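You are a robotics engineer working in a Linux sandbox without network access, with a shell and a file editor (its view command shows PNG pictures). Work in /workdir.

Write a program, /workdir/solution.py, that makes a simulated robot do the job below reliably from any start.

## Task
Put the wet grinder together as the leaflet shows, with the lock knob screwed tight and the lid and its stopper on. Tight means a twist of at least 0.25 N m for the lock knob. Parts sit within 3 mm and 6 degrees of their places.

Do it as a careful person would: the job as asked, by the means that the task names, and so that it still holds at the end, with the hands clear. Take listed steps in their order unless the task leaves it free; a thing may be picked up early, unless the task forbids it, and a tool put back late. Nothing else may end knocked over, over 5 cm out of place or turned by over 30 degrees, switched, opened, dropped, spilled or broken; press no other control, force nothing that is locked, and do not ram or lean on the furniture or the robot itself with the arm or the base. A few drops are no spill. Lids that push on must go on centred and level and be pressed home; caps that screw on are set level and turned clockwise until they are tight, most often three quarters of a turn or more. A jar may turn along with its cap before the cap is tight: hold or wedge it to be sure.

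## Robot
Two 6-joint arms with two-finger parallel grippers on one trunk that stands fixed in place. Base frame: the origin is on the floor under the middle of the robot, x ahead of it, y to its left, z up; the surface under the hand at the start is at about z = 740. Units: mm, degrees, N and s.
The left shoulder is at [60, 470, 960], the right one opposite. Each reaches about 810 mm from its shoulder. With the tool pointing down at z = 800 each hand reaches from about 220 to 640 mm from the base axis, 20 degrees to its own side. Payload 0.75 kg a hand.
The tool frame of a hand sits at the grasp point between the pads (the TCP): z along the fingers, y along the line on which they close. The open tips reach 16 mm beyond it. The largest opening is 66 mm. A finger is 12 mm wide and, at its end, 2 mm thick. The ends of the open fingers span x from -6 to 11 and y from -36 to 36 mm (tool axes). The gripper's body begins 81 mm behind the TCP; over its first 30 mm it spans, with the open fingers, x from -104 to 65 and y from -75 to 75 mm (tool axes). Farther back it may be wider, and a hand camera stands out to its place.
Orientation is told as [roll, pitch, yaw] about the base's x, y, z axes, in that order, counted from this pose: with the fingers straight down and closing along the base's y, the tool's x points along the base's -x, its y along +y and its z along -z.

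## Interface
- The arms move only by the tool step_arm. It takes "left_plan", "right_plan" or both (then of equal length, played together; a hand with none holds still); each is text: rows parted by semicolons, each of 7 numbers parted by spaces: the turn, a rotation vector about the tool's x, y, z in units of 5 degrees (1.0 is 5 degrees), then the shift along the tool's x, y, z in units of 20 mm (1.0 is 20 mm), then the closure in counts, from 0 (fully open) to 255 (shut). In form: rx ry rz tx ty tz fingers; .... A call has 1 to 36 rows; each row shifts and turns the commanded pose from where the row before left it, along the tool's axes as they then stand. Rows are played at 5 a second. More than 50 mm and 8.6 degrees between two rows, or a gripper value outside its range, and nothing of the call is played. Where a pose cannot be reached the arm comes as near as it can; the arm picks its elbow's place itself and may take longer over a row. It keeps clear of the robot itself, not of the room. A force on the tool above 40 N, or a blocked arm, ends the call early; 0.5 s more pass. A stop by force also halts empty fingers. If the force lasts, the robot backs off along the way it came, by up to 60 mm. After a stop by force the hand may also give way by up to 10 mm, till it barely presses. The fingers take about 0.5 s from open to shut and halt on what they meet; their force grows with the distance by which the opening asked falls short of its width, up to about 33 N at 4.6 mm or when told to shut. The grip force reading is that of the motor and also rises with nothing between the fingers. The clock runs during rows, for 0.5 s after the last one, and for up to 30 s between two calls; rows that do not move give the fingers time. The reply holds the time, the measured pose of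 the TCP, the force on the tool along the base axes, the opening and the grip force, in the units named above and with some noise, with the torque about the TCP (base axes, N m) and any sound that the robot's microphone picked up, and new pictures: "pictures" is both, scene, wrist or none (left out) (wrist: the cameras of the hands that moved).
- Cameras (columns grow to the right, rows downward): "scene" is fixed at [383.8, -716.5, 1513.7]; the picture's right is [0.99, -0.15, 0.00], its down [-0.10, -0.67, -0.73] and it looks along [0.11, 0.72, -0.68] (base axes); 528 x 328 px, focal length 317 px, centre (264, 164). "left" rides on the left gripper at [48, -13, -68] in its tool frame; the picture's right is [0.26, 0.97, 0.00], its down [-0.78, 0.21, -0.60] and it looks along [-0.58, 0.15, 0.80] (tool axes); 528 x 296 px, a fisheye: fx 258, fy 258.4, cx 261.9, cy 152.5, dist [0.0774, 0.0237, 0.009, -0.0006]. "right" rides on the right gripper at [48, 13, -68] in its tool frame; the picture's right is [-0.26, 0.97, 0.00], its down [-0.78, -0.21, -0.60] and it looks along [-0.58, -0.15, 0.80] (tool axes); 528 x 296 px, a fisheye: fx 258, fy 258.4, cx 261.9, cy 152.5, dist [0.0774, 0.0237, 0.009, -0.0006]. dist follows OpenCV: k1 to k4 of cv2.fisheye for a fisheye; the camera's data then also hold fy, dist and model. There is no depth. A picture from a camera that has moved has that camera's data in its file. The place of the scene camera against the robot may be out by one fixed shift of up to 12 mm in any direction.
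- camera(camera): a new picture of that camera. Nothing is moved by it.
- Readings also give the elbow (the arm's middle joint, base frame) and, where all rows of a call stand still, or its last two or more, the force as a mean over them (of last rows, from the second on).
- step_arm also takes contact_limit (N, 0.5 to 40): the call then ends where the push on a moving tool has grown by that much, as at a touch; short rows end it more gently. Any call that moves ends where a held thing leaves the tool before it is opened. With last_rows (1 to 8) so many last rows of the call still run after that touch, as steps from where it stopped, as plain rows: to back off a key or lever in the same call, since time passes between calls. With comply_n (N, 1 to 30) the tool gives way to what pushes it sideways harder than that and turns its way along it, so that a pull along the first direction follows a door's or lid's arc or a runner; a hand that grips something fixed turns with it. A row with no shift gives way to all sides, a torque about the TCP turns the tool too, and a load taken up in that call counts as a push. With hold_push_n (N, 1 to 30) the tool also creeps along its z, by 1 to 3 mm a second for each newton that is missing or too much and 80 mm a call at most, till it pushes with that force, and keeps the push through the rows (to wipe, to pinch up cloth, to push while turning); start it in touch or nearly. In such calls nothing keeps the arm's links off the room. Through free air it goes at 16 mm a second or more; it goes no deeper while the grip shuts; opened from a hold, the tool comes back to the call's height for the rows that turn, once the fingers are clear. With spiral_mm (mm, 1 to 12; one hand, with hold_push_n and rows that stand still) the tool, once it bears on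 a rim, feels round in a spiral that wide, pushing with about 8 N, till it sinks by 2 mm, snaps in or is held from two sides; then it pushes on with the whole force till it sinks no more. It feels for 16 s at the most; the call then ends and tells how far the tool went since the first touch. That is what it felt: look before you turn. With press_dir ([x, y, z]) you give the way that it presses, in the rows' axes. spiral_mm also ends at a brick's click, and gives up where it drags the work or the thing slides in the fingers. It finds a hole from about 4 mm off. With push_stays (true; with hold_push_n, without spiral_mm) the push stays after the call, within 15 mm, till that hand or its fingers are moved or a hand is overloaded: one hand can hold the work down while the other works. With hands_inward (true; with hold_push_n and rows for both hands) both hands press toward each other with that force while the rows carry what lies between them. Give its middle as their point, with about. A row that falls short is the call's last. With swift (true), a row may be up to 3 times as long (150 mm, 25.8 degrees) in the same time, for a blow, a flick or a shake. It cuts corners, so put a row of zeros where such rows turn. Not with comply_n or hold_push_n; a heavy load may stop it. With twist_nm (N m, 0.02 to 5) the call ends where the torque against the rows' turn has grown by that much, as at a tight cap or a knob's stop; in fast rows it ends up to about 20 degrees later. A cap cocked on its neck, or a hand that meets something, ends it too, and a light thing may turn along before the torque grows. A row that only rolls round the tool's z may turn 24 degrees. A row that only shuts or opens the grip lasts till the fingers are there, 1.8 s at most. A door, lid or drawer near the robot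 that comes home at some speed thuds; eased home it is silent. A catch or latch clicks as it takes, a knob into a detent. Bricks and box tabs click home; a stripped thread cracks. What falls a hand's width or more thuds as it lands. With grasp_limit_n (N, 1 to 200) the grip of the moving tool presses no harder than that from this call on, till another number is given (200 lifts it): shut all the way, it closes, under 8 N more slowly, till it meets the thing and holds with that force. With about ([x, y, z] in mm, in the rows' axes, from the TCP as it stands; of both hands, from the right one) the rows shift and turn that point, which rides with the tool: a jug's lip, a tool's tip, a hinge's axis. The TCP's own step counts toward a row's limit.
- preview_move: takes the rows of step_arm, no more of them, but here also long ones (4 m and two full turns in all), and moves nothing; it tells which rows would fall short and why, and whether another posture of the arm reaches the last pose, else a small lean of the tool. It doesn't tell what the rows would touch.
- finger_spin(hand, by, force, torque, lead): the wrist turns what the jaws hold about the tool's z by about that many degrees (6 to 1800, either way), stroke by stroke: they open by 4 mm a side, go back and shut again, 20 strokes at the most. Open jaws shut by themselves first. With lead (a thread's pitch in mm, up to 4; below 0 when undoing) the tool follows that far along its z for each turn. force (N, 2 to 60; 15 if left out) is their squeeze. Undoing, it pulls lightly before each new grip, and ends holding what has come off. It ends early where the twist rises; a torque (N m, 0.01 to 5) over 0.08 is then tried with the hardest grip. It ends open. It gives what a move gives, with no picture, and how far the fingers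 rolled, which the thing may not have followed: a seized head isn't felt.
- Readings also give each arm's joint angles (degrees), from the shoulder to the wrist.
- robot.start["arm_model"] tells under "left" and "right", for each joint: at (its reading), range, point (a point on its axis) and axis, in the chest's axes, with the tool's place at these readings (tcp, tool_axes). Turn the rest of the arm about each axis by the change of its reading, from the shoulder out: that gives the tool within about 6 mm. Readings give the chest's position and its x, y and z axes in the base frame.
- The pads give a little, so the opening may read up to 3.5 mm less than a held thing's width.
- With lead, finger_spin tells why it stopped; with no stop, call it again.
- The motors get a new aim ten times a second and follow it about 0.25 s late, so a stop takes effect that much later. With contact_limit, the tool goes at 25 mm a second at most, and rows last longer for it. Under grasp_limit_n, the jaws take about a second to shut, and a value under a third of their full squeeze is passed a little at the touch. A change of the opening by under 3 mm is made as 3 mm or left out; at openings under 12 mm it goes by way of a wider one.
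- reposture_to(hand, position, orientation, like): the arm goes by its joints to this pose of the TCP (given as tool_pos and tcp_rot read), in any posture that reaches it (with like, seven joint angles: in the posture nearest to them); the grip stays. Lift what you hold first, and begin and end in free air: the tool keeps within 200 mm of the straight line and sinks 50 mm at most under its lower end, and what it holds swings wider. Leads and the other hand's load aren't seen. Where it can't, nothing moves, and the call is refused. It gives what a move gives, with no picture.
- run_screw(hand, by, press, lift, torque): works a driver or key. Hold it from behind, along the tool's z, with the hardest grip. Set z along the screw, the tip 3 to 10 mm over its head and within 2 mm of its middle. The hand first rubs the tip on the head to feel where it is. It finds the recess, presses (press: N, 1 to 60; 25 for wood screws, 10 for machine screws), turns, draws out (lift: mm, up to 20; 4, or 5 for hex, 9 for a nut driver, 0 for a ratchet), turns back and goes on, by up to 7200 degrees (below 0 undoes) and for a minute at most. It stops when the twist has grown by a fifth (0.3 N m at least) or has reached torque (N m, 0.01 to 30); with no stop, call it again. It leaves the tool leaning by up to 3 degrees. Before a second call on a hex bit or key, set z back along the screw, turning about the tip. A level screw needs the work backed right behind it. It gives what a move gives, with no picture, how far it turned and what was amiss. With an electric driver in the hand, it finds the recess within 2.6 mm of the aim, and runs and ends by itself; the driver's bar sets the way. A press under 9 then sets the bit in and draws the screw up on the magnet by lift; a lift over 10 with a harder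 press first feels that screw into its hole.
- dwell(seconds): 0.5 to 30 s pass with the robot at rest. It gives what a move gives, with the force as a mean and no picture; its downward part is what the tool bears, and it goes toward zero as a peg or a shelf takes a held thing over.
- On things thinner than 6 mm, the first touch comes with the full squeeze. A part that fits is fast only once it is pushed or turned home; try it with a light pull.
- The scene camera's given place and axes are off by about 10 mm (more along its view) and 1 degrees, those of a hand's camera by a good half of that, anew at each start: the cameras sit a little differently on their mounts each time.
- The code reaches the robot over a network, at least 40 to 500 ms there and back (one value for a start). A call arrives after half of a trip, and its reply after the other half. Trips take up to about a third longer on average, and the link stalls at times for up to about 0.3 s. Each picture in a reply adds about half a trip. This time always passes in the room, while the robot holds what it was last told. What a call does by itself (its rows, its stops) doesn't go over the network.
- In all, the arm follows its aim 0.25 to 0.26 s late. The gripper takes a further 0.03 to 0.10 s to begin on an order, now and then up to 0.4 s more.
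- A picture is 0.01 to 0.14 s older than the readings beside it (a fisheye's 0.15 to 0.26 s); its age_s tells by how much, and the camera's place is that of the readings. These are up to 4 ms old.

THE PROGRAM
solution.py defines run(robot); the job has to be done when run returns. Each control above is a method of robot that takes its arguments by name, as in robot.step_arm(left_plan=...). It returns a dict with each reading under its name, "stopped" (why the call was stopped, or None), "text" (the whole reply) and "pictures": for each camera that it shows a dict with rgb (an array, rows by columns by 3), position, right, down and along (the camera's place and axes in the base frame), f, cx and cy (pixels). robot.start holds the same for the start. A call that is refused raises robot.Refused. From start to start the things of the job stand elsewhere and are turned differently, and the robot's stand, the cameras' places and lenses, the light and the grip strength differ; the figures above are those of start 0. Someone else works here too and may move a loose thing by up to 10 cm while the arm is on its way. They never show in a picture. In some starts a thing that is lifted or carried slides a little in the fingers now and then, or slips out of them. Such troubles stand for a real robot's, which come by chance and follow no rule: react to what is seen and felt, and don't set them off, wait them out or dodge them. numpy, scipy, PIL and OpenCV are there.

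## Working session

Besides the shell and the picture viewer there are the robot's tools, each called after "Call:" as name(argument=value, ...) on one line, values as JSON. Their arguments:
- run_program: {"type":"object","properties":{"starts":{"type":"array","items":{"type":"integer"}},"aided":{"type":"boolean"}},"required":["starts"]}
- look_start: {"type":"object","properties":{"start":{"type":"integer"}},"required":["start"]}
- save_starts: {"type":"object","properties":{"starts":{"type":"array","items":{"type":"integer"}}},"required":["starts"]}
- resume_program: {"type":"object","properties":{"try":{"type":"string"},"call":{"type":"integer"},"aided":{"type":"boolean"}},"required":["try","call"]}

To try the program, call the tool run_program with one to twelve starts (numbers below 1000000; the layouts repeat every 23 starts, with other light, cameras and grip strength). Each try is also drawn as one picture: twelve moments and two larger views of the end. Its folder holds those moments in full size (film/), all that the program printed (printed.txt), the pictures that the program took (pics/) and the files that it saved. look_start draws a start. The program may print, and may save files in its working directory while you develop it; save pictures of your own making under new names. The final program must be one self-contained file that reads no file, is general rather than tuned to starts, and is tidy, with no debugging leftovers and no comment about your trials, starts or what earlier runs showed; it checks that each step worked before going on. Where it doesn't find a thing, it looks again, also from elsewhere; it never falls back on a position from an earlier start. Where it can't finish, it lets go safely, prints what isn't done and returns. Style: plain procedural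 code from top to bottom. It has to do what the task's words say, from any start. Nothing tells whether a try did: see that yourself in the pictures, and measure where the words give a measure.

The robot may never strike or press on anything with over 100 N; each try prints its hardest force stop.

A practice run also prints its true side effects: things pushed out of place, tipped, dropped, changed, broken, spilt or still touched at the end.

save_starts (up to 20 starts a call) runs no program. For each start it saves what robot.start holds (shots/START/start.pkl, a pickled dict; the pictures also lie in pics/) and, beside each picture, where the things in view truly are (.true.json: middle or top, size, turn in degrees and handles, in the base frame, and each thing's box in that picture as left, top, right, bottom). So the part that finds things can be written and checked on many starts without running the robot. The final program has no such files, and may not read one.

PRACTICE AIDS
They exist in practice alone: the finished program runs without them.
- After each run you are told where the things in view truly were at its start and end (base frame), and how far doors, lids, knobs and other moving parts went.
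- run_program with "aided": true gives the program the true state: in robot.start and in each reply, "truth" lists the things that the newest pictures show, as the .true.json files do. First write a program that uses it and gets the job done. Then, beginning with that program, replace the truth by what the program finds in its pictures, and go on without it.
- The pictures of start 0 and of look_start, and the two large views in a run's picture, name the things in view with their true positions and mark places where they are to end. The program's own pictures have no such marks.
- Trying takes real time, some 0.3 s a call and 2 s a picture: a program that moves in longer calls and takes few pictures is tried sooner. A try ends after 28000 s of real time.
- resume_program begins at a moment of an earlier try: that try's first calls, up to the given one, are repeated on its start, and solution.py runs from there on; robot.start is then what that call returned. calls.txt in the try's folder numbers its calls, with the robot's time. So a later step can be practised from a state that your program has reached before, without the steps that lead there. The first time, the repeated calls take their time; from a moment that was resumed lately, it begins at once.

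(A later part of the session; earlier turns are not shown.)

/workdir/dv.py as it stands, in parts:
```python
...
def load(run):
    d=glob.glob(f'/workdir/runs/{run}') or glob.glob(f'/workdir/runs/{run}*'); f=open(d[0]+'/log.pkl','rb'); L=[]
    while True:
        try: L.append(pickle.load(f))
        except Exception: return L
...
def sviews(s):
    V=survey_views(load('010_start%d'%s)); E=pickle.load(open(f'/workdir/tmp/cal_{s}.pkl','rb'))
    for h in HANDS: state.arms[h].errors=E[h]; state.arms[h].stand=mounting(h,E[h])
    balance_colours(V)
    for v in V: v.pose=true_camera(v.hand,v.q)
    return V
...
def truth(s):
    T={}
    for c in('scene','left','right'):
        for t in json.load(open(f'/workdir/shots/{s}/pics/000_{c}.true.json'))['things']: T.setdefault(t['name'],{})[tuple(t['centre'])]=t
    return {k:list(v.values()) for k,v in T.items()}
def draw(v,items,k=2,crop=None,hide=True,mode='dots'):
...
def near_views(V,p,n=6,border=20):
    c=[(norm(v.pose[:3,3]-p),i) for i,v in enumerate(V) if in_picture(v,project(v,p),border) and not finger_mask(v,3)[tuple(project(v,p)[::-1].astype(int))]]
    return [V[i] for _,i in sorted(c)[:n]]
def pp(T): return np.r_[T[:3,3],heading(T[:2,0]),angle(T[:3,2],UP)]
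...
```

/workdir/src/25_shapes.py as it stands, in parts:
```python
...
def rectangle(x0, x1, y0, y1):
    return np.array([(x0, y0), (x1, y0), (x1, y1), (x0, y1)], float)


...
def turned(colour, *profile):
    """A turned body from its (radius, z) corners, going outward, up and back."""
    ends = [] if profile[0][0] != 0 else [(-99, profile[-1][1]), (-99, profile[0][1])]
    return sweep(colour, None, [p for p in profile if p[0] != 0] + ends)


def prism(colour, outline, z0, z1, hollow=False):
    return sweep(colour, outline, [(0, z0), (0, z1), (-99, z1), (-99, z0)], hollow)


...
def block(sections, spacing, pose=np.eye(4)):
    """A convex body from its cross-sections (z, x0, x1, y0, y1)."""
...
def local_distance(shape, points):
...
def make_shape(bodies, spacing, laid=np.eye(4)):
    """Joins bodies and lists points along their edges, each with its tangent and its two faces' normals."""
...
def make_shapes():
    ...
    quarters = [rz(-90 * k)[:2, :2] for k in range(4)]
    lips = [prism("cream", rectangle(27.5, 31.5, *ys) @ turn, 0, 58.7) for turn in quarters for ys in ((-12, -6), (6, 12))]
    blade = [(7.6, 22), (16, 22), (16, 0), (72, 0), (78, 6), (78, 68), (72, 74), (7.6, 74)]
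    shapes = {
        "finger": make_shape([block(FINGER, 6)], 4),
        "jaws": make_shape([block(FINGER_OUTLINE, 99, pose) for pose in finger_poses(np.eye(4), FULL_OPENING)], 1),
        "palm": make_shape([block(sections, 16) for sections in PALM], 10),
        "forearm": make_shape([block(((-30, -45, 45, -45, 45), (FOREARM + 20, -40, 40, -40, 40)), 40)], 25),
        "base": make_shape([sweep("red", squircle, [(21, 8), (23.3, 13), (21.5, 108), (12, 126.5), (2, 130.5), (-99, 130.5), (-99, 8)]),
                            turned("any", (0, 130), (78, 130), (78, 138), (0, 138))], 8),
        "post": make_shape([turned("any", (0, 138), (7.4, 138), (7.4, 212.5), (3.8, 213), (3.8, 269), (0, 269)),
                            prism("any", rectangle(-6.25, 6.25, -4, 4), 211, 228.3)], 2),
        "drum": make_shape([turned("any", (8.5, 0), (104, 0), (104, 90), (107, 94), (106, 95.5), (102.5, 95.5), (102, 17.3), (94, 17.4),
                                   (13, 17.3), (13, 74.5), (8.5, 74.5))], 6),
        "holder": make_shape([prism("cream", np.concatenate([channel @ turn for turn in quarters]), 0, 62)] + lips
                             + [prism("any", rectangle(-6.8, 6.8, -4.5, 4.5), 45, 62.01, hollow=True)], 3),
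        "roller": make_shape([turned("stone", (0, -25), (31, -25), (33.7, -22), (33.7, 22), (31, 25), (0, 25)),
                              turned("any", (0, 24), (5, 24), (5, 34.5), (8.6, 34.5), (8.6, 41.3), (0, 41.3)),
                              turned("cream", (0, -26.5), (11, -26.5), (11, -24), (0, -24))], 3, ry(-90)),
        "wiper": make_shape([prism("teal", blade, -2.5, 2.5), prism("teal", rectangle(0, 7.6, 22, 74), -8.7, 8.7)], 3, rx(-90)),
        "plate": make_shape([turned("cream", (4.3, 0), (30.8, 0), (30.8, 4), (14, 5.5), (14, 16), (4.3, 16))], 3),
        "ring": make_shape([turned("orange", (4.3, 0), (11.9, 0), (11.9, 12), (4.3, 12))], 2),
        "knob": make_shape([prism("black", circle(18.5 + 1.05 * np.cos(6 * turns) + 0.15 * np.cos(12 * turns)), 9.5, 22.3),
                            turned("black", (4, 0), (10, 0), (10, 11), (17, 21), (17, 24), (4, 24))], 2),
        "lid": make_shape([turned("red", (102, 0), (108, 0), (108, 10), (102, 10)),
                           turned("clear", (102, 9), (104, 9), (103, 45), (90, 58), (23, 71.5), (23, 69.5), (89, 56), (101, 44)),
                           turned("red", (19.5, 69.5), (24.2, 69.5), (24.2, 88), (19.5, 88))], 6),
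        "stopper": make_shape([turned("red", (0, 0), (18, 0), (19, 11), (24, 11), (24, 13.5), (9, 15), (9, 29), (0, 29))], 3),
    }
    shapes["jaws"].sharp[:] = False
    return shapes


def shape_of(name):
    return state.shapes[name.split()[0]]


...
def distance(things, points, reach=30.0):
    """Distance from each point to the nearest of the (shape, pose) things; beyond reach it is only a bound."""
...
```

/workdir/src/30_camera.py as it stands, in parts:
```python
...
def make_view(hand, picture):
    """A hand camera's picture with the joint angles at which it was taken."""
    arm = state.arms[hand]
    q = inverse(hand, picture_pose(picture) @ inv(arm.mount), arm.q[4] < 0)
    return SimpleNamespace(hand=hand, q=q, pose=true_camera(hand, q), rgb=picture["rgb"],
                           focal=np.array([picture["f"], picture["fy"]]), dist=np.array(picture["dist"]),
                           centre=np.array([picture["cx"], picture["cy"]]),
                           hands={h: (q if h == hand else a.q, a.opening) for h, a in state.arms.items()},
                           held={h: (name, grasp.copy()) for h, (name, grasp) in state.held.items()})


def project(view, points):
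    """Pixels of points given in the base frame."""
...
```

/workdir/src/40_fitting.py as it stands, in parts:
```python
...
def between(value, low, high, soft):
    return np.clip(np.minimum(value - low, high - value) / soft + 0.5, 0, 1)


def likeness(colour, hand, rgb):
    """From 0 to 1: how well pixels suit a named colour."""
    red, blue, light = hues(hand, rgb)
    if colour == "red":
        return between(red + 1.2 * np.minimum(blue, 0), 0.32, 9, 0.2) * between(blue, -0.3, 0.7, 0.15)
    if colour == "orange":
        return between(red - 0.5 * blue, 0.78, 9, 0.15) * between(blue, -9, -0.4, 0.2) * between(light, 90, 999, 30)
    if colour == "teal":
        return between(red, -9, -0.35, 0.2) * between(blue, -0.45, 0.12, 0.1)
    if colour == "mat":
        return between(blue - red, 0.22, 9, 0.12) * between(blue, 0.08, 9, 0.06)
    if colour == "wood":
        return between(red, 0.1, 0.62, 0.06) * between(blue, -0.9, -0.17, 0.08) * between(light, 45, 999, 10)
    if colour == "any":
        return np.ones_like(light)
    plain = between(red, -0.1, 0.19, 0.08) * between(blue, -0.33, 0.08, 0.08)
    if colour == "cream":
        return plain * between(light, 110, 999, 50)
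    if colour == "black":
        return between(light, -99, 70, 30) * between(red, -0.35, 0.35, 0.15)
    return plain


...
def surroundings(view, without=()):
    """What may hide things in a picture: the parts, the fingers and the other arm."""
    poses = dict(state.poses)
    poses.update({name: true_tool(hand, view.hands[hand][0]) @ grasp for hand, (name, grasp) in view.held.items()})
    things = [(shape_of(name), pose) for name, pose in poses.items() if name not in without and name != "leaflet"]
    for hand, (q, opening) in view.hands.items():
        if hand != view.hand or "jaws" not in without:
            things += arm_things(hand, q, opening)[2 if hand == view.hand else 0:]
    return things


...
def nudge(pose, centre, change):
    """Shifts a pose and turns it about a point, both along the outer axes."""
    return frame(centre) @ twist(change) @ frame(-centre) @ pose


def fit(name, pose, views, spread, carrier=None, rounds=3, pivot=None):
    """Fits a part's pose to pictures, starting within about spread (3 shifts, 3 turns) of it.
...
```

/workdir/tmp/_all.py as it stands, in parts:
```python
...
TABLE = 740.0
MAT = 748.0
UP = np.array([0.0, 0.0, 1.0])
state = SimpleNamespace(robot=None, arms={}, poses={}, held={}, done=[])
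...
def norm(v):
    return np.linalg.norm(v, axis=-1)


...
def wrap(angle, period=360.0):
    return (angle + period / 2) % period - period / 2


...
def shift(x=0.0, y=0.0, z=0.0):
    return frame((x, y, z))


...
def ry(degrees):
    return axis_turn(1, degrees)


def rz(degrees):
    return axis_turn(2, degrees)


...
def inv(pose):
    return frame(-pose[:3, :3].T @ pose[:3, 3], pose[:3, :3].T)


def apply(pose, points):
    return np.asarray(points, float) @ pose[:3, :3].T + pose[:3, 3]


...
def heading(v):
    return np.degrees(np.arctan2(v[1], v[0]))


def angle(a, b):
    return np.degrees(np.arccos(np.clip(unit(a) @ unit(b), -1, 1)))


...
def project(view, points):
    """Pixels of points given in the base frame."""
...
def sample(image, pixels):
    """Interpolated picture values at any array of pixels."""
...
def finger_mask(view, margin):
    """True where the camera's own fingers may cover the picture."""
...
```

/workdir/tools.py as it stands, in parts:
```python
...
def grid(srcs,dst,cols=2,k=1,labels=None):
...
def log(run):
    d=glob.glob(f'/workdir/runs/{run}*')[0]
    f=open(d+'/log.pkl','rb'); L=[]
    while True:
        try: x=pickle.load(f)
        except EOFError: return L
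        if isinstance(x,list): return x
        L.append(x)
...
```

```bash
cd /workdir; python3 - <<'E'
p='/workdir/src/25_shapes.py'; s=open(p).read()
s=s.replace('''        "base": make''','''        "board": make_shape([prism("mat", rectangle(-135, 135, -165, 165), 0, 8)], 12),
        "mat": make_shape([prism("mat", rectangle(-233, 233, -125, 125), 0, 8)], 12),
        "leaflet": make_shape([block(((0, 0, 300, -210, 210), (260, 149, 151, -210, 210)), 300)], 15),
        "base": make''')
open(p,'w').write(s)
p='/workdir/src/40_fitting.py'; s=open(p).read()
s=s.replace(' and name != "leaflet"]',']')
open(p,'w').write(s)
E
cat > src/45_finding.py <<'E'
# ---------------------------------------------------------------- finding things

STEP = 4.0
GRID = np.stack(np.meshgrid(np.arange(160, 900, STEP), np.arange(-620, 760, STEP), indexing="ij"), -1)
SIGNS = {  # colour, height above the table at which it is sought, turns to try, how far off a first guess may be
    "board": ("mat", 6, range(-30, 31, 5), 6), "mat": ("mat", 6, range(-20, 21, 4), 8),
    "leaflet": ("stone", 12, range(-20, 21, 4), 12), "base": ("red", 60, range(0, 90, 15), 14),
    "drum": ("stone", 23, [0], 10), "lid": ("red", 87, [0], 5), "roller": ("stone", 40, range(0, 360, 30), 6),
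    "wiper": ("teal", 55, range(0, 360, 10), 6), "holder": ("cream", 45, range(0, 180, 30), 6),
    "plate": ("cream", 10, [0], 4), "stopper": ("red", 19, [0], 4), "knob": ("black", 19, range(0, 60, 20), 4),
    "ring": ("orange", 11, [0], 4),
}


def kind_of(name):
    return name.split()[0]


def support(points):
    """Height of the table or of the mat under each point."""
    height = np.full(len(points), TABLE)
    for name in ("board", "mat"):
        if name in state.poses:
            local = apply(inv(state.poses[name]), points)[:, :2]
            height[(np.abs(local) < shape_of(name).points[:, :2].max(0)).all(1)] = MAT
    return height


def set_down(name, pose):
    """The pose shifted up or down till the part rests on the table or a mat."""
    skin = apply(pose, shape_of(name).skin)
    return shift(z=(support(skin) - skin[:, 2]).max()) @ pose


def votes(colour, height, views):
    """For each spot of the grid at this height: the share of the pictures that show the colour there."""
    points = np.dstack([GRID, np.full(GRID.shape[:2], TABLE + height)]).astype(np.float32)
    yes, seen = np.zeros(GRID.shape[:2], np.float32), np.zeros(GRID.shape[:2], np.float32)
    for view in views:
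        if not hasattr(view, "clear"):
            view.clear = np.pad(~finger_mask(view, 3)[1:-1, 1:-1], 1).astype(np.float32)
        pixels = project(view, points)
        weight = sample(view.clear, pixels) * np.minimum(1, 300 / norm(points - view.pose[:3, 3])) ** 2
        yes += weight * sample(likeness(colour, view.hand, cv2.GaussianBlur(view.rgb, (0, 0), 0.8)).astype(np.float32), pixels)
        seen += weight
    return yes / (seen + 0.3)


def guesses(name, views, lying, count):
    """Likely poses: where the colour's votes match the part's cross-section."""
    colour, height, turns, _ = SIGNS[kind_of(name)]
    shape = shape_of(name)
    lying = shift(z=-apply(lying, shape.skin)[:, 2].min()) @ lying
    top = apply(lying, shape.skin)[:, 2].max()
    if angle(lying[:3, 2], UP) > 20:
        height, turns = 4 + top / 2, range(0, 360, 20)
    tally = votes(colour, height, views)
    others = [(shape_of(n), pose) for n, pose in state.poses.items() if n not in (name, "board", "mat")]
    spots = np.c_[GRID.reshape(-1, 2), np.full(GRID.size // 2, TABLE + height)]
    tally *= distance(others, spots).reshape(tally.shape) > 2
    half = int((shape.radius + norm(shape.middle[:2]) + 20) / STEP)
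    offsets = (np.stack(np.mgrid[-half:half + 1, -half:half + 1], -1) * STEP).reshape(-1, 2)
    scores = []
    for turn in turns:
        away = np.min([local_distance(shape, apply(inv(rz(turn) @ lying), np.c_[offsets, np.full(len(offsets), z)]))
                       for z in (height - 8, height - 4, height)], 0).reshape(2 * half + 1, -1)
        inside, halo = away < 2, (away > 8) & (away < 20)
        scores.append(cv2.filter2D(tally, -1, inside / inside.sum() - 0.8 * halo / halo.sum(), borderType=cv2.BORDER_REPLICATE))
    scores, found = np.array(scores), []
    while len(found) < count:
        k, i, j = np.unravel_index(scores.argmax(), scores.shape)
        if scores[k, i, j] < 0.08:
            break
        found.append(shift(*GRID[i, j], TABLE) @ rz(turns[k]) @ lying)
        scores[np.abs(wrap(np.array(turns) - turns[k])) < 18] *= norm(GRID - GRID[i, j]) > 0.8 * shape.radius
    return found


def best_views(name, pose, views, count):
    """The nearest pictures that show a good part of a thing."""
    points = apply(pose, shape_of(name).skin[::9])
    worth = [sample(view.clear, project(view, points)).mean() / (norm(points - view.pose[:3, 3]).mean() + 50) for view in views]
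    return [views[k] for k in np.argsort(worth)[::-1][:count] if worth[k] > 0]


def restings(name, pose):
    """The ways a part may rest at a place: level, or leaning on a mat's edge."""
    if name in ("board", "mat", "leaflet", "base"):
        return [pose]
    skin = apply(pose, shape_of(name).skin)
    raised = support(skin) > TABLE
    if raised.all() or not raised.any() or kind_of(name) in ("drum", "lid", "wiper"):
        return [set_down(name, pose)]
    uphill = rz(heading(skin[raised].mean(0) - skin[~raised].mean(0)))
    steepest = min(45, 1000 / shape_of(name).radius)
    return [set_down(name, nudge(pose, skin.mean(0), np.r_[0, 0, 0, -tilt * uphill[:3, 1]])) for tilt in np.linspace(0, steepest, 4)]


def looseness(name, pose, reach):
    """How far a fit may go from a guess at a resting part."""
    edge = np.ptp(support(apply(pose, shape_of(name).skin))) > 0 and name not in ("board", "mat", "base")
    tilt = min(1.5 * reach, 300 / shape_of(name).radius) if edge else 0.4
    spin = 0 if len(SIGNS[kind_of(name)][2]) == 1 else min(2 * reach, 500 / shape_of(name).radius)
    return reach, reach, 2 if edge else 0.7, tilt, tilt, spin


def search(name, views, lyings=(np.eye(4),), count=6):
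    """The pose of a thing on the table that suits the pictures best, with the share of its edges found."""
    reach, results = SIGNS[kind_of(name)][3], [(np.eye(4), 0.0)]
    for lying in lyings:
        for guess in guesses(name, views, lying, count):
            near = best_views(name, guess, views, 5)
            results += [fit(name, pose, near, looseness(name, pose, reach), rounds=2) for pose in restings(name, guess)]
    pose = max(results, key=lambda result: result[1])[0]
    return refine(name, pose, best_views(name, pose, views, 9), reach / 2)


def refine(name, pose, views, reach):
    """Fits a resting part again, also turned in the ways that look nearly the same."""
    shape = shape_of(name)
    twins = {"holder": rz(90), "roller": rz(180), "wiper": shift(78) @ rz(180)}.get(kind_of(name))
    pose, share = fit(name, pose, views, looseness(name, pose, reach))
    if twins is not None:
        other, other_share = fit(name, pose @ twins, views, looseness(name, pose, 1.5), rounds=2)
        pose, share = fit(name, pose, views, looseness(name, pose, 1.5), rounds=2)
        state.dbg = share - other_share
        if other_share > share:
            return other, other_share
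    return pose, share


def table_edge(views):
    wood = cv2.erode(votes("wood", 0, views), np.ones((3, 3))) > 0.3
    return np.percentile(GRID[wood.argmax(0), 0, 0][wood.any(0)], 20) - STEP


E
cat > /tmp/a.py <<'E'
exec(open('/workdir/dv.py').read())
TN={'base':'grinder base','drum':'grinder drum','holder':'roller holder','roller':'stone roller','wiper':'batter wiper','plate':'pressure plate','ring':'buffer ring','lid':'grinder lid','stopper':'lid stopper','knob':'lock knob','board':'draining board'}
for s in map(int,sys.argv[1:]):
    V=sviews(s); T=truth(s); t0=time.time(); o=[]
    for n in ('board','mat','leaflet','base','drum','lid','roller 1','roller 2','wiper 1','wiper 2','holder','plate','stopper','knob','ring'):
        state.dbg=0; P,q=search(n,V); state.poses[n]=P
        if n=='base': state.poses['post']=P
        c=apply(P,shape_of(n).middle); e=''
        tt=T.get(TN.get(kind_of(n)))
        if tt:
            t=min(tt,key=lambda t:norm(np.array(t['centre'])[:2]-c[:2])); d=norm((c-t['centre'])[:2])
            dy=wrap(heading(P[:2,0])-t['yaw']+(180 if kind_of(n)=='roller' else 0),{'base':90,'holder':180,'roller':360,'wiper':360,'knob':60,'board':90}.get(kind_of(n),1))
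            e='%.0f/%.0f/%.0f'%(d,dy,angle(P[:3,2],UP)-t['tilt']*(kind_of(n)!='roller'))+('!!!' if d>10 or abs(dy)>10 else '')
        o.append('%s %.2f %s%s'%(n[:3],q,e,' d%.3f'%state.dbg if state.dbg else ''))
    print(s,'%.0fs'%(time.time()-t0),table_edge(V),' | '.join(o),flush=True)
    pickle.dump(state.poses,open(f'tmp/poses_{s}.pkl','wb'))
E
export OMP_NUM_THREADS=1; python3 /tmp/a.py 0 1 2 3 4 5 & python3 /tmp/a.py 6 8 14 15 21 23; wait
```

```text
0 25s 156.0 boa 0.22 5/0/0 | mat 0.12  | lea 0.55  | bas 0.41 5/0/1 | dru 0.66 6/-0/0 | lid 0.35 8/0/0 | rol 0.48 3/1/0 d0.076 | rol 0.50 4/0/0 d0.061 | wip 0.66 3/1/0 d0.289 | wip 0.56 3/0/0 d0.279 | hol 0.32 6/-41/0!!! d0.002 | pla 0.57 4/0/0 | sto 0.58 4/0/0 | kno 0.44 5/1/1 | rin 0.63 5/-0/0
6 28s 184.0 boa 0.37 6/0/0 | mat 0.22  | lea 0.49  | bas 0.44 5/1/1 | dru 0.65 7/-0/0 | lid 0.19 7/-0/-4 | rol 0.41 4/0/0 d0.061 | rol 0.42 6/0/0 d0.041 | wip 0.55 5/0/0 d0.266 | wip 0.51 4/0/0 d0.237 | hol 0.29 6/40/0!!! d-0.002 | pla 0.60 6/-0/0 | sto 0.54 6/-0/0 | kno 0.47 6/1/0 | rin 0.54 6/-0/0
1 27s 236.0 boa 0.40 5/0/1 | mat 0.19  | lea 0.59  | bas 0.52 1/0/1 | dru 0.63 0/0/0 | lid 0.24 6/-0/1 | rol 0.48 3/0/0 d0.081 | rol 0.49 3/0/0 d0.086 | wip 0.60 5/0/0 d0.300 | wip 0.60 5/0/0 d0.286 | hol 0.42 3/-1/-0 d0.006 | pla 0.38 2/-0/-8 | sto 0.60 4/0/0 | kno 0.53 5/1/0 | rin 0.31 2/0/0
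8 25s 164.0 boa 0.26 2/-0/1 | mat 0.08  | lea 0.54  | bas 0.45 6/-1/1 | dru 0.60 5/-0/0 | lid 0.23 12/0/0!!! | rol 0.43 2/-0/0 d0.072 | rol 0.44 2/0/0 d0.075 | wip 0.61 1/-0/0 d0.278 | wip 0.59 1/-0/0 d0.302 | hol 0.28 2/-48/0!!! d-0.003 | pla 0.57 3/-0/0 | sto 0.56 2/-0/0 | kno 0.39 2/-3/0 | rin 0.33 2/-0/0
14 26s 156.0 boa 0.26 4/-1/1 | mat 0.24  | lea 0.55  | bas 0.44 5/0/1 | dru 0.57 3/0/0 | lid 0.19 12/-0/0!!! | rol 0.43 2/-1/0 d0.057 | rol 0.46 2/-0/0 d0.073 | wip 0.56 2/-1/0 d0.270 | wip 0.56 2/-1/0 d0.257 | hol 0.44 3/-1/0 d0.007 | pla 0.62 3/0/0 | sto 0.56 3/-0/0 | kno 0.50 2/-3/0 | rin 0.67 2/0/0
2 32s 184.0 boa 0.31 3/0/0 | mat 0.29  | lea 0.49  | bas 0.30 3/-4/1 | dru 0.64 6/0/0 | lid 0.25 4/-0/0 | rol 0.44 2/0/0 d0.088 | rol 0.45 3/0/0 d0.072 | wip 0.57 2/0/0 d0.287 | wip 0.48 2/0/0 d0.274 | hol 0.44 4/-0/-1 d0.005 | pla 0.61 3/-0/0 | sto 0.55 3/-0/0 | kno 0.54 2/2/0 | rin 0.63 3/-0/0
15 27s 240.0 boa 0.39 679/-1/1!!! | mat 0.28  | lea 0.56  | bas 0.50 7/-0/1 | dru 0.43 5/0/1 | lid 0.25 11/0/0!!! | rol 0.45 6/0/0 d0.067 | rol 0.45 6/0/0 d0.051 | wip 0.61 5/-0/0 d0.282 | wip 0.50 5/-0/0 d0.215 | hol 0.32 6/-43/0!!! d0.003 | pla 0.58 6/-0/0 | sto 0.50 5/-0/0 | kno 0.09 652/-0/-44!!! | rin 0.72 6/-0/0
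3 25s 244.0 boa 0.38 4/-0/1 | mat 0.27  | lea 0.51  | bas 0.51 5/0/1 | dru 0.59 4/0/0 | lid 0.36 4/0/0 | rol 0.47 2/0/0 d0.081 | rol 0.48 2/0/0 d0.086 | wip 0.63 3/0/0 d0.290 | wip 0.59 3/-0/0 d0.294 | hol 0.41 3/-1/0 d0.009 | pla 0.59 3/-0/0 | sto 0.57 3/-0/0 | kno 0.49 3/-1/1 | rin 0.39 3/-0/0
21 26s 156.0 boa 0.40 7/0/1 | mat 0.35  | lea 0.59  | bas 0.50 6/1/1 | dru 0.67 3/-0/0 | lid 0.26 7/0/0 | rol 0.40 5/1/0 d0.079 | rol 0.45 4/0/0 d0.075 | wip 0.50 7/0/0 d0.271 | wip 0.54 6/0/0 d0.314 | hol 0.44 6/-0/0 d0.009 | pla 0.60 6/0/0 | sto 0.52 6/0/0 | kno 0.44 7/1/0 | rin 0.65 7/-0/0
4 26s 240.0 boa 0.39 2/-0/1 | mat 0.27  | lea 0.56  | bas 0.36 5/-3/1 | dru 0.23 50/-0/0!!! | lid 0.26 9/0/1 | rol 0.44 2/-0/0 d0.067 | rol 0.49 2/-1/0 d0.078 | wip 0.60 3/-0/0 d0.301 | wip 0.63 3/-0/0 d0.276 | hol 0.47 2/-1/0 d0.010 | pla 0.63 2/0/1 | sto 0.55 2/0/0 | kno 0.57 3/-1/0 | rin 0.62 1/-0/-0
23 25s 236.0 boa 0.34 5/0/1 | mat 0.23  | lea 0.57  | bas 0.44 4/0/1 | dru 0.65 5/-0/0 | lid 0.35 6/-0/1 | rol 0.45 3/0/0 d0.075 | rol 0.46 3/0/0 d0.069 | wip 0.55 3/0/0 d0.266 | wip 0.59 3/0/0 d0.275 | hol 0.43 5/-0/0 d0.010 | pla 0.59 4/0/0 | sto 0.51 4/-0/0 | kno 0.44 4/1/1 | rin 0.58 5/0/0
5 24s 240.0 boa 0.33 3/0/1 | mat 0.22  | lea 0.51  | bas 0.42 5/-0/1 | dru 0.66 2/0/0 | lid 0.31 6/-0/3 | rol 0.47 2/-0/0 d0.061 | rol 0.48 2/-0/0 d0.074 | wip 0.63 3/0/0 d0.278 | wip 0.60 3/0/0 d0.280 | hol 0.45 2/0/0 d0.010 | pla 0.58 3/-0/0 | sto 0.58 3/0/0 | kno 0.08 671/16/0!!! | rin 0.64 3/0/0
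```

```bash
cd /workdir; cat > /tmp/a.py <<'E'
exec(open('/workdir/dv.py').read())
ims=[]
for s,n,tn in ((5,'knob','lock knob'),(15,'knob','lock knob'),(4,'drum','grinder drum'),(8,'lid','grinder lid')):
    V=sviews(s); state.poses=pickle.load(open(f'tmp/poses_{s}.pkl','rb')); c=np.array(truth(s)[tn][0]['centre']); print(s,c,pp(state.poses[n]))
    P=state.poses[n] if n!='knob' else shift(*c)@shift(z=-12)
    for v in near_views(V,c,4): ims.append(draw(v,[(n,P)],2 if n=='knob' else 1.3,(380,300),hide=False))
grid(ims,'tmp/a.png',4,1)
E
python3 /tmp/a.py
```

```text
5 [ 515. -351.  760.] [227.28 254.73 740.01  20.95   0.  ]
15 [ 641. -303.  755.] [233.21 206.31 739.9   39.93   0.01]
4 [366. 504. 795.] [316.54 494.27 740.08  -0.     0.23]
8 [644. 428. 792.] [655.65 428.88 741.52   0.     0.2 ]
```

View /workdir/tmp/a.png

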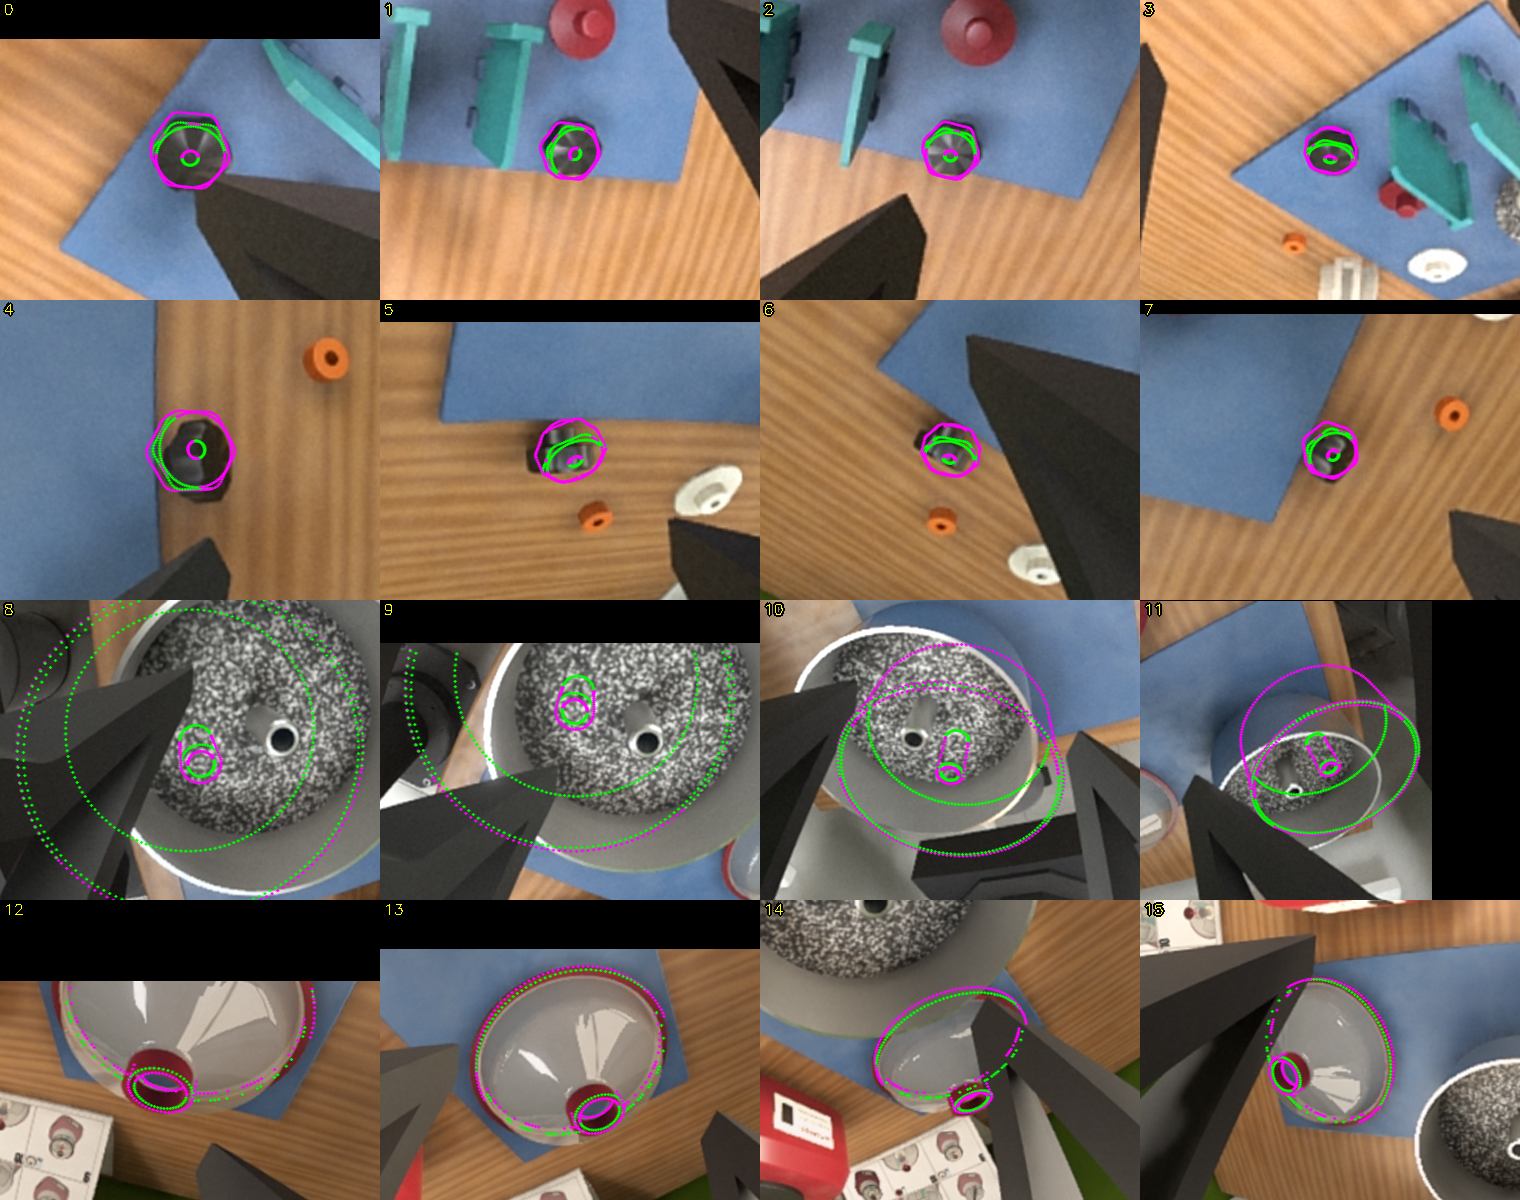

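```bash
cd /workdir; python3 - <<'E'
p='/workdir/src/25_shapes.py'; s=open(p).read()
s=s.replace('turned("black", (4, 0), (10, 0), (10, 11), (17, 21), (17, 24), (4, 24))','turned("black", (4, 0), (10, 0), (10, 11), (4, 11)), turned("black", (0, 21), (17, 21), (17, 24), (0, 24))')
s=s.replace('turned("clear", (102, 9), (104, 9), (103, 45), (90, 58), (23, 71.5), (23, 69.5), (89, 56), (101, 44))','turned("clear", (0, 5), (102, 5), (103, 50), (90, 60), (23, 70), (0, 70))')
open(p,'w').write(s)
p='/workdir/src/40_fitting.py'; s=open(p).read()
s=s.replace('between(light, -99, 70, 30) * between(red, -0.35, 0.35, 0.15)','between(light, -99, 85, 40) * between(red, -0.35, 0.3, 0.15) * between(blue, -0.45, 0.3, 0.15)')
s=s.replace('''    if colour == "any":
        return np.ones_like(light)
''','')
open(p,'w').write(s)
p='/workdir/src/45_finding.py'; s=open(p).read()
s=s.replace('''def votes(colour, height, views):
    """For each spot of the grid at this height: the share of the pictures that show the colour there."""''','''def votes(colour, height, views):
    """For each spot of the grid at this height: the share of the pictures that show the colour rather than the table."""''')
s=s.replace('''        if not hasattr(view, "clear"):
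            view.clear = np.pad(~finger_mask(view, 3)[1:-1, 1:-1], 1).astype(np.float32)
        pixels = project(view, points)
''','''        smooth, pixels = cv2.GaussianBlur(view.rgb, (0, 0), 0.8), project(view, points)
        against = sum(likeness(other, view.hand, smooth) for other in ("wood", "mat") if other != colour)
''')
s=s.replace("sample(likeness(colour, view.hand, cv2.GaussianBlur(view.rgb, (0, 0), 0.8)).astype(np.float32), pixels)","sample((likeness(colour, view.hand, smooth) - 0.5 * against).astype(np.float32), pixels)")
s=s.replace('''    tally *= distance(others, spots).reshape(tally.shape) > 2
''','''    tally[(distance(others, spots).reshape(tally.shape) < 2) & (tally > 0)] = 0
    tally[GRID[..., 0] < state.table_edge] = -0.3
    if colour == "mat":
        tally[(GRID[..., 1] > 100) != (name == "mat")] = -0.3
''')
s=s.replace('''    wood = cv2.erode(votes("wood", 0, views), np.ones((3, 3))) > 0.3
    return np.percentile(GRID[wood.argmax(0), 0, 0][wood.any(0)], 20) - STEP
''','''    """How far ahead the table begins: where the wood's share rises most."""
    wood = np.mean(votes("wood", 0, views)[:50] > 0.2, 1)
    return GRID[np.argmax(wood[4:] - wood[:-4]) + 2, 0, 0]
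''')
s=s.replace("np.arange(160, 900, STEP)","np.arange(120, 900, STEP)")
s=s.replace('''"holder": ("cream", 45, range(0, 180, 30), 6)''','''"holder": ("cream", 45, range(0, 90, 22), 6)''')
s=s.replace('''        scores[np.abs(wrap(np.array(turns) - turns[k])) < 18] *= norm(GRID - GRID[i, j]) > 0.8 * shape.radius
''','''        scores[np.abs(wrap(np.array(turns) - turns[k])) < 18] *= norm(GRID - GRID[i, j]) > 1.5 * shape.radius
''')
s=s.replace('''def search(name, views, lyings=(np.eye(4),), count=6):''','''def search(name, views, count=6):''')
s=s.replace("    for lying in lyings:\n","    for lying in [np.eye(4)] + LYING.get(kind_of(name), []):\n")
s=s.replace('''

def kind_of''','''LYING = {"knob": [ry(45), rz(0) @ ry(45) @ rz(30)]}


def kind_of''')
s=s.replace('''    tilt = min(1.5 * reach, 300 / shape_of(name).radius) if edge else 0.4
''','''    edge = edge or angle(pose[:3, 2], UP) > 5
    tilt = min(1.5 * reach, 300 / shape_of(name).radius) if edge else 0.4
''')
open(p,'w').write(s)
p='/workdir/src/30_camera.py'; s=open(p).read()
s=s.replace('''    return SimpleNamespace(hand=hand, q=q''','''    view = SimpleNamespace(hand=hand, q=q''')
s=s.replace('''state.held.items()})
''','''state.held.items()})
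    view.clear = np.pad(~finger_mask(view, 3)[1:-1, 1:-1], 1).astype(np.float32)
    return view
''')
open(p,'w').write(s)
E
cat > /tmp/t_find.py <<'E'
exec(open('/workdir/dv.py').read())
TN={'base':'grinder base','drum':'grinder drum','holder':'roller holder','roller':'stone roller','wiper':'batter wiper','plate':'pressure plate','ring':'buffer ring','lid':'grinder lid','stopper':'lid stopper','knob':'lock knob','board':'draining board'}
for s in map(int,sys.argv[1:]):
    V=sviews(s); T=truth(s); t0=time.time(); o=[]; state.table_edge=table_edge(V)
    for n in ('board','mat','leaflet','base','drum','lid','roller 1','roller 2','wiper 1','wiper 2','holder','plate','stopper','knob','ring'):
        state.dbg=0; P,q=search(n,V); state.poses[n]=P
        if n=='base': state.poses['post']=P
        c=apply(P,shape_of(n).middle); e=''
        tt=T.get(TN.get(kind_of(n)))
        if tt:
            t=min(tt,key=lambda t:norm(np.array(t['centre'])[:2]-c[:2])); d=norm((c-t['centre'])[:2])
            dy=wrap(heading(P[:2,0])-t['yaw']+(180 if kind_of(n)=='roller' else 0),{'base':90,'holder':180,'roller':360,'wiper':360,'knob':60,'board':90}.get(kind_of(n),1))
            dt=angle(P[:3,2],UP)-t['tilt']*(kind_of(n)!='roller')
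            e='%.0f/%.0f/%.0f!'%(d,dy,dt) if d>8 or abs(dy)>3 or abs(dt)>3 else ''
        o.append('%s %.2f %s'%(n[:3],q,e))
    print(s,'%.0fs'%(time.time()-t0),state.table_edge,'|'.join(o),flush=True)
    pickle.dump((state.poses,state.table_edge),open(f'tmp/poses_{s}.pkl','wb'))
E
export OMP_NUM_THREADS=1; python3 /tmp/t_find.py 0 1 2 3 4 5 & python3 /tmp/t_find.py 6 8 14 15 21 23; wait
```

```text
6 37s 184.0 boa 0.37 |mat 0.16 |lea 0.49 |bas 0.44 |dru 0.65 |lid 0.38 8/-0/0!|rol 0.41 |rol 0.42 |wip 0.55 |wip 0.51 |hol 0.41 |pla 0.60 |sto 0.54 |kno 0.57 |rin 0.52 
0 39s 232.0 boa 0.22 |mat 0.13 |lea 0.53 |bas 0.42 |dru 0.23 70/-0/2!|lid 0.43 |rol 0.49 |rol 0.26 258/7/0!|wip 0.56 |wip 0.66 |hol 0.24 264/40/0!|pla 0.57 |sto 0.57 |kno 0.62 |rin 0.63 
8 34s 236.0 boa 0.26 |mat 0.14 |lea 0.52 |bas 0.35 7/-3/1!|dru 0.63 |lid 0.44 |rol 0.43 |rol 0.45 |wip 0.61 |wip 0.59 |hol 0.42 |pla 0.56 |sto 0.55 |kno 0.49 |rin 0.33 
1 41s 240.0 boa 0.39 |mat 0.19 |lea 0.60 |bas 0.52 |dru 0.64 |lid 0.42 |rol 0.48 |rol 0.49 |wip 0.60 |wip 0.60 |hol 0.43 |pla 0.61 |sto 0.60 |kno 0.65 |rin 0.63 
14 38s 236.0 boa 0.26 |mat 0.16 |lea 0.55 |bas 0.48 |dru 0.60 |lid 0.38 |rol 0.43 |rol 0.46 |wip 0.56 |wip 0.51 |hol 0.31 3/45/0!|pla 0.61 |sto 0.55 |kno 0.54 |rin 0.66 
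2 39s 184.0 boa 0.32 |mat 0.28 |lea 0.49 |bas 0.45 |dru 0.65 |lid 0.44 |rol 0.44 |rol 0.45 |wip 0.57 |wip 0.49 |hol 0.44 |pla 0.61 |sto 0.58 |kno 0.59 |rin 0.61 
15 39s 244.0 boa 0.39 679/-1/1!|mat 0.20 |lea 0.57 |bas 0.50 |dru 0.62 |lid 0.45 |rol 0.45 |rol 0.47 |wip 0.50 |wip 0.61 |hol 0.47 |pla 0.58 |sto 0.55 |kno 0.30 6/12/1!|rin 0.71 
3 32s 236.0 boa 0.37 |mat 0.27 |lea 0.51 |bas 0.50 |dru 0.59 |lid 0.43 |rol 0.47 |rol 0.50 |wip 0.59 |wip 0.63 |hol 0.43 |pla 0.60 |sto 0.57 |kno 0.63 |rin 0.39 
21 29s 164.0 boa 0.40 |mat 0.23 |lea 0.58 |bas 0.50 |dru 0.68 |lid 0.51 |rol 0.41 |rol 0.45 |wip 0.50 |wip 0.54 |hol 0.44 |pla 0.60 |sto 0.52 |kno 0.56 |rin 0.65 
4 30s 236.0 boa 0.35 |mat 0.25 |lea 0.56 |bas 0.46 |dru 0.64 |lid 0.47 |rol 0.44 |rol 0.48 |wip 0.60 |wip 0.63 |hol 0.47 |pla 0.63 |sto 0.55 |kno 0.59 |rin 0.62 
5 29s 236.0 boa 0.33 |mat 0.22 |lea 0.46 |bas 0.43 |dru 0.21 87/0/1!|lid 0.39 6/-0/3!|rol 0.50 |rol 0.50 |wip 0.59 |wip 0.63 |hol 0.45 |pla 0.58 |sto 0.58 |kno 0.51 |rin 0.63 
23 35s 236.0 boa 0.34 |mat 0.23 |lea 0.55 |bas 0.42 |dru 0.65 |lid 0.41 |rol 0.44 |rol 0.48 |wip 0.54 |wip 0.59 |hol 0.43 |pla 0.59 |sto 0.49 |kno 0.59 |rin 0.58 
```

```bash
cd /workdir; python3 - <<'E'
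p='/workdir/src/45_finding.py'; s=open(p).read()
s=s.replace('''        against = sum(''','''        suits = likeness(colour, view.hand, smooth)
        if colour == "stone":
            grain = np.abs(np.log((view.rgb[..., 1] + 20.0) / (cv2.GaussianBlur(view.rgb[..., 1], (0, 0), 2) + 20.0)))
            suits = suits * between(cv2.medianBlur(grain.astype(np.float32), 5), 0.035, 9, 0.03)
        against = sum(''')
s=s.replace("sample((likeness(colour, view.hand, smooth) - 0.5 * against)","sample((suits - 0.5 * against)")
s=s.replace('"leaflet": ("stone"','"leaflet": ("cream"')
a=s.index("    scores, found = np.array(scores), []"); b=s.index("def best_views")
s=s[:a]+'''    scores, places = np.array(scores), []
    while len(places) < count and scores.max() > 0.08:
        gap = norm(GRID - GRID.reshape(-1, 2)[scores.max(0).argmax()])
        nearby = np.where(gap < 1.6 * norm(shape.middle[:2]) + 12, scores, -1)
        places.append([])
        while len(places[-1]) < 4 and nearby.max() > 0.5 * scores.max():
            k, i, j = np.unravel_index(nearby.argmax(), nearby.shape)
            places[-1].append(shift(*GRID[i, j], TABLE) @ rz(turns[k]) @ lying)
            nearby[np.abs(wrap(np.array(turns) - turns[k])) < 18] = -1
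        scores[:, gap < 0.8 * shape.radius] = 0
    return places


'''+s[b:]
a=s.index("def search("); b=s.index("def refine")
s=s[:a]+'''def search(name, views):
    """The pose of a thing on the table that suits the pictures best, with the share of its edges found."""
    reach, clear = SIGNS[kind_of(name)][3:]
    results = [(np.eye(4), 0.0)]
    for lying in [np.eye(4)] + LYING.get(kind_of(name), []):
        for place in guesses(name, views, lying, 3):
            if max(share for _, share in results) < clear:
                near = best_views(name, place[0], views, 5)
                results += [fit(name, pose, near, looseness(name, pose, reach), rounds=2)
                            for guess in place for pose in restings(name, guess)]
    pose = max(results, key=lambda result: result[1])[0]
    return refine(name, pose, best_views(name, pose, views, 9), reach / 2)


'''+s[b:]
a=s.index("SIGNS = {"); b=s.index("LYING =")
s=s[:a]+'''SIGNS = {  # colour, height at which it is sought, turns to try, how far off a guess may be, share of a clear find
    "board": ("mat", 6, range(-30, 31, 5), 6, 0.1), "mat": ("mat", 6, range(-15, 16, 3), 8, 0.1),
    "leaflet": ("cream", 12, range(-20, 21, 4), 12, 0.35), "base": ("red", 60, range(0, 90, 15), 14, 0.35),
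    "drum": ("stone", 23, [0], 10, 0.45), "lid": ("red", 87, [0], 5, 0.33),
    "roller": ("stone", 40, range(0, 360, 30), 6, 0.37), "wiper": ("teal", 55, range(0, 360, 10), 6, 0.42),
    "holder": ("cream", 45, range(0, 90, 22), 6, 0.37), "plate": ("cream", 10, [0], 4, 0.48),
    "stopper": ("red", 19, [0], 4, 0.45), "knob": ("black", 19, range(0, 60, 20), 4, 0.45),
    "ring": ("orange", 11, [0], 4, 0.45),
}
'''+s[b:]
s=s.replace("colour, height, turns, _ = SIGNS[kind_of(name)]","colour, height, turns = SIGNS[kind_of(name)][:3]")
s=s.replace("[ry(45), rz(0) @ ry(45) @ rz(30)]","[ry(44) @ rz(30)]")
open(p,'w').write(s)
E
export OMP_NUM_THREADS=1; python3 /tmp/t_find.py 0 1 2 3 4 5 & python3 /tmp/t_find.py 6 8 14 15 21 23; wait
cat > /tmp/a.py <<'E'
exec(open('/workdir/dv.py').read())
ims=[]
for s,n in ((8,'ring'),(3,'ring'),(15,'knob')):
    V=sviews(s); state.poses,_=pickle.load(open(f'tmp/poses_{s}.pkl','rb')); P=state.poses[n]; print(pp(P))
    for v in best_views(n,P,V,5): ims.append(draw(v,[(n,P)],4,(300,240),hide=False))
grid(ims,'tmp/a.png',5,1)
E
python3 /tmp/a.py
```

```text
0 24s 232.0 boa 0.22 |mat 0.13 |lea 0.53 |bas 0.42 |dru 0.66 |lid 0.43 |rol 0.49 |rol 0.50 |wip 0.56 |wip 0.66 |hol 0.48 |pla 0.57 |sto 0.57 |kno 0.62 |rin 0.63 
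6 26s 184.0 boa 0.37 |mat 0.16 |lea 0.49 |bas 0.44 |dru 0.65 |lid 0.38 8/-0/0!|rol 0.41 |rol 0.18 14/104/8!|wip 0.55 |wip 0.51 |hol 0.41 |pla 0.60 |sto 0.54 |kno 0.57 |rin 0.52 
8 23s 236.0 boa 0.26 |mat 0.14 |lea 0.52 |bas 0.35 7/-3/1!|dru 0.63 |lid 0.44 |rol 0.43 |rol 0.44 |wip 0.59 |wip 0.61 |hol 0.42 |pla 0.56 |sto 0.55 |kno 0.49 |rin 0.33 
1 26s 240.0 boa 0.39 |mat 0.19 |lea 0.60 |bas 0.52 |dru 0.64 |lid 0.42 |rol 0.48 |rol 0.49 |wip 0.60 |wip 0.60 |hol 0.43 |pla 0.61 |sto 0.60 |kno 0.65 |rin 0.63 
14 23s 236.0 boa 0.26 |mat 0.16 |lea 0.55 |bas 0.48 |dru 0.60 |lid 0.38 |rol 0.43 |rol 0.46 |wip 0.56 |wip 0.51 |hol 0.44 |pla 0.62 |sto 0.55 |kno 0.54 |rin 0.66 
2 25s 184.0 boa 0.32 |mat 0.28 |lea 0.49 |bas 0.45 |dru 0.65 |lid 0.44 |rol 0.44 |rol 0.45 |wip 0.57 |wip 0.49 |hol 0.44 |pla 0.61 |sto 0.58 |kno 0.59 |rin 0.61 
3 23s 236.0 boa 0.37 |mat 0.27 |lea 0.51 |bas 0.50 |dru 0.59 |lid 0.43 |rol 0.47 |rol 0.50 |wip 0.59 |wip 0.63 |hol 0.44 |pla 0.60 |sto 0.57 |kno 0.63 |rin 0.39 
15 28s 244.0 boa 0.39 679/-1/1!|mat 0.20 |lea 0.57 |bas 0.50 |dru 0.61 |lid 0.45 |rol 0.45 |rol 0.47 |wip 0.50 |wip 0.61 |hol 0.47 |pla 0.58 |sto 0.55 |kno 0.30 6/12/1!|rin 0.71 
4 22s 236.0 boa 0.35 |mat 0.25 |lea 0.56 |bas 0.46 |dru 0.64 |lid 0.47 |rol 0.44 |rol 0.49 |wip 0.60 |wip 0.63 |hol 0.47 |pla 0.63 |sto 0.55 |kno 0.59 |rin 0.62 
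21 22s 164.0 boa 0.40 |mat 0.23 |lea 0.58 |bas 0.50 |dru 0.68 |lid 0.51 |rol 0.41 |rol 0.45 |wip 0.50 |wip 0.54 |hol 0.44 |pla 0.60 |sto 0.52 |kno 0.56 |rin 0.65 
5 23s 236.0 boa 0.33 |mat 0.22 |lea 0.45 |bas 0.43 |dru 0.66 |lid 0.39 6/-0/3!|rol 0.50 |rol 0.50 |wip 0.59 |wip 0.63 |hol 0.45 |pla 0.58 |sto 0.58 |kno 0.51 |rin 0.63 
23 22s 236.0 boa 0.34 |mat 0.24 |lea 0.57 |bas 0.42 |dru 0.65 |lid 0.41 |rol 0.44 |rol 0.48 |wip 0.54 |wip 0.59 |hol 0.43 |pla 0.59 |sto 0.49 |kno 0.59 |rin 0.58 
[ 625.11 -300.04  748.33   -0.      0.57]
[ 546.64 -115.49  748.34   -0.      0.01]
[ 635.09 -308.66  747.14   52.07   45.27]
```

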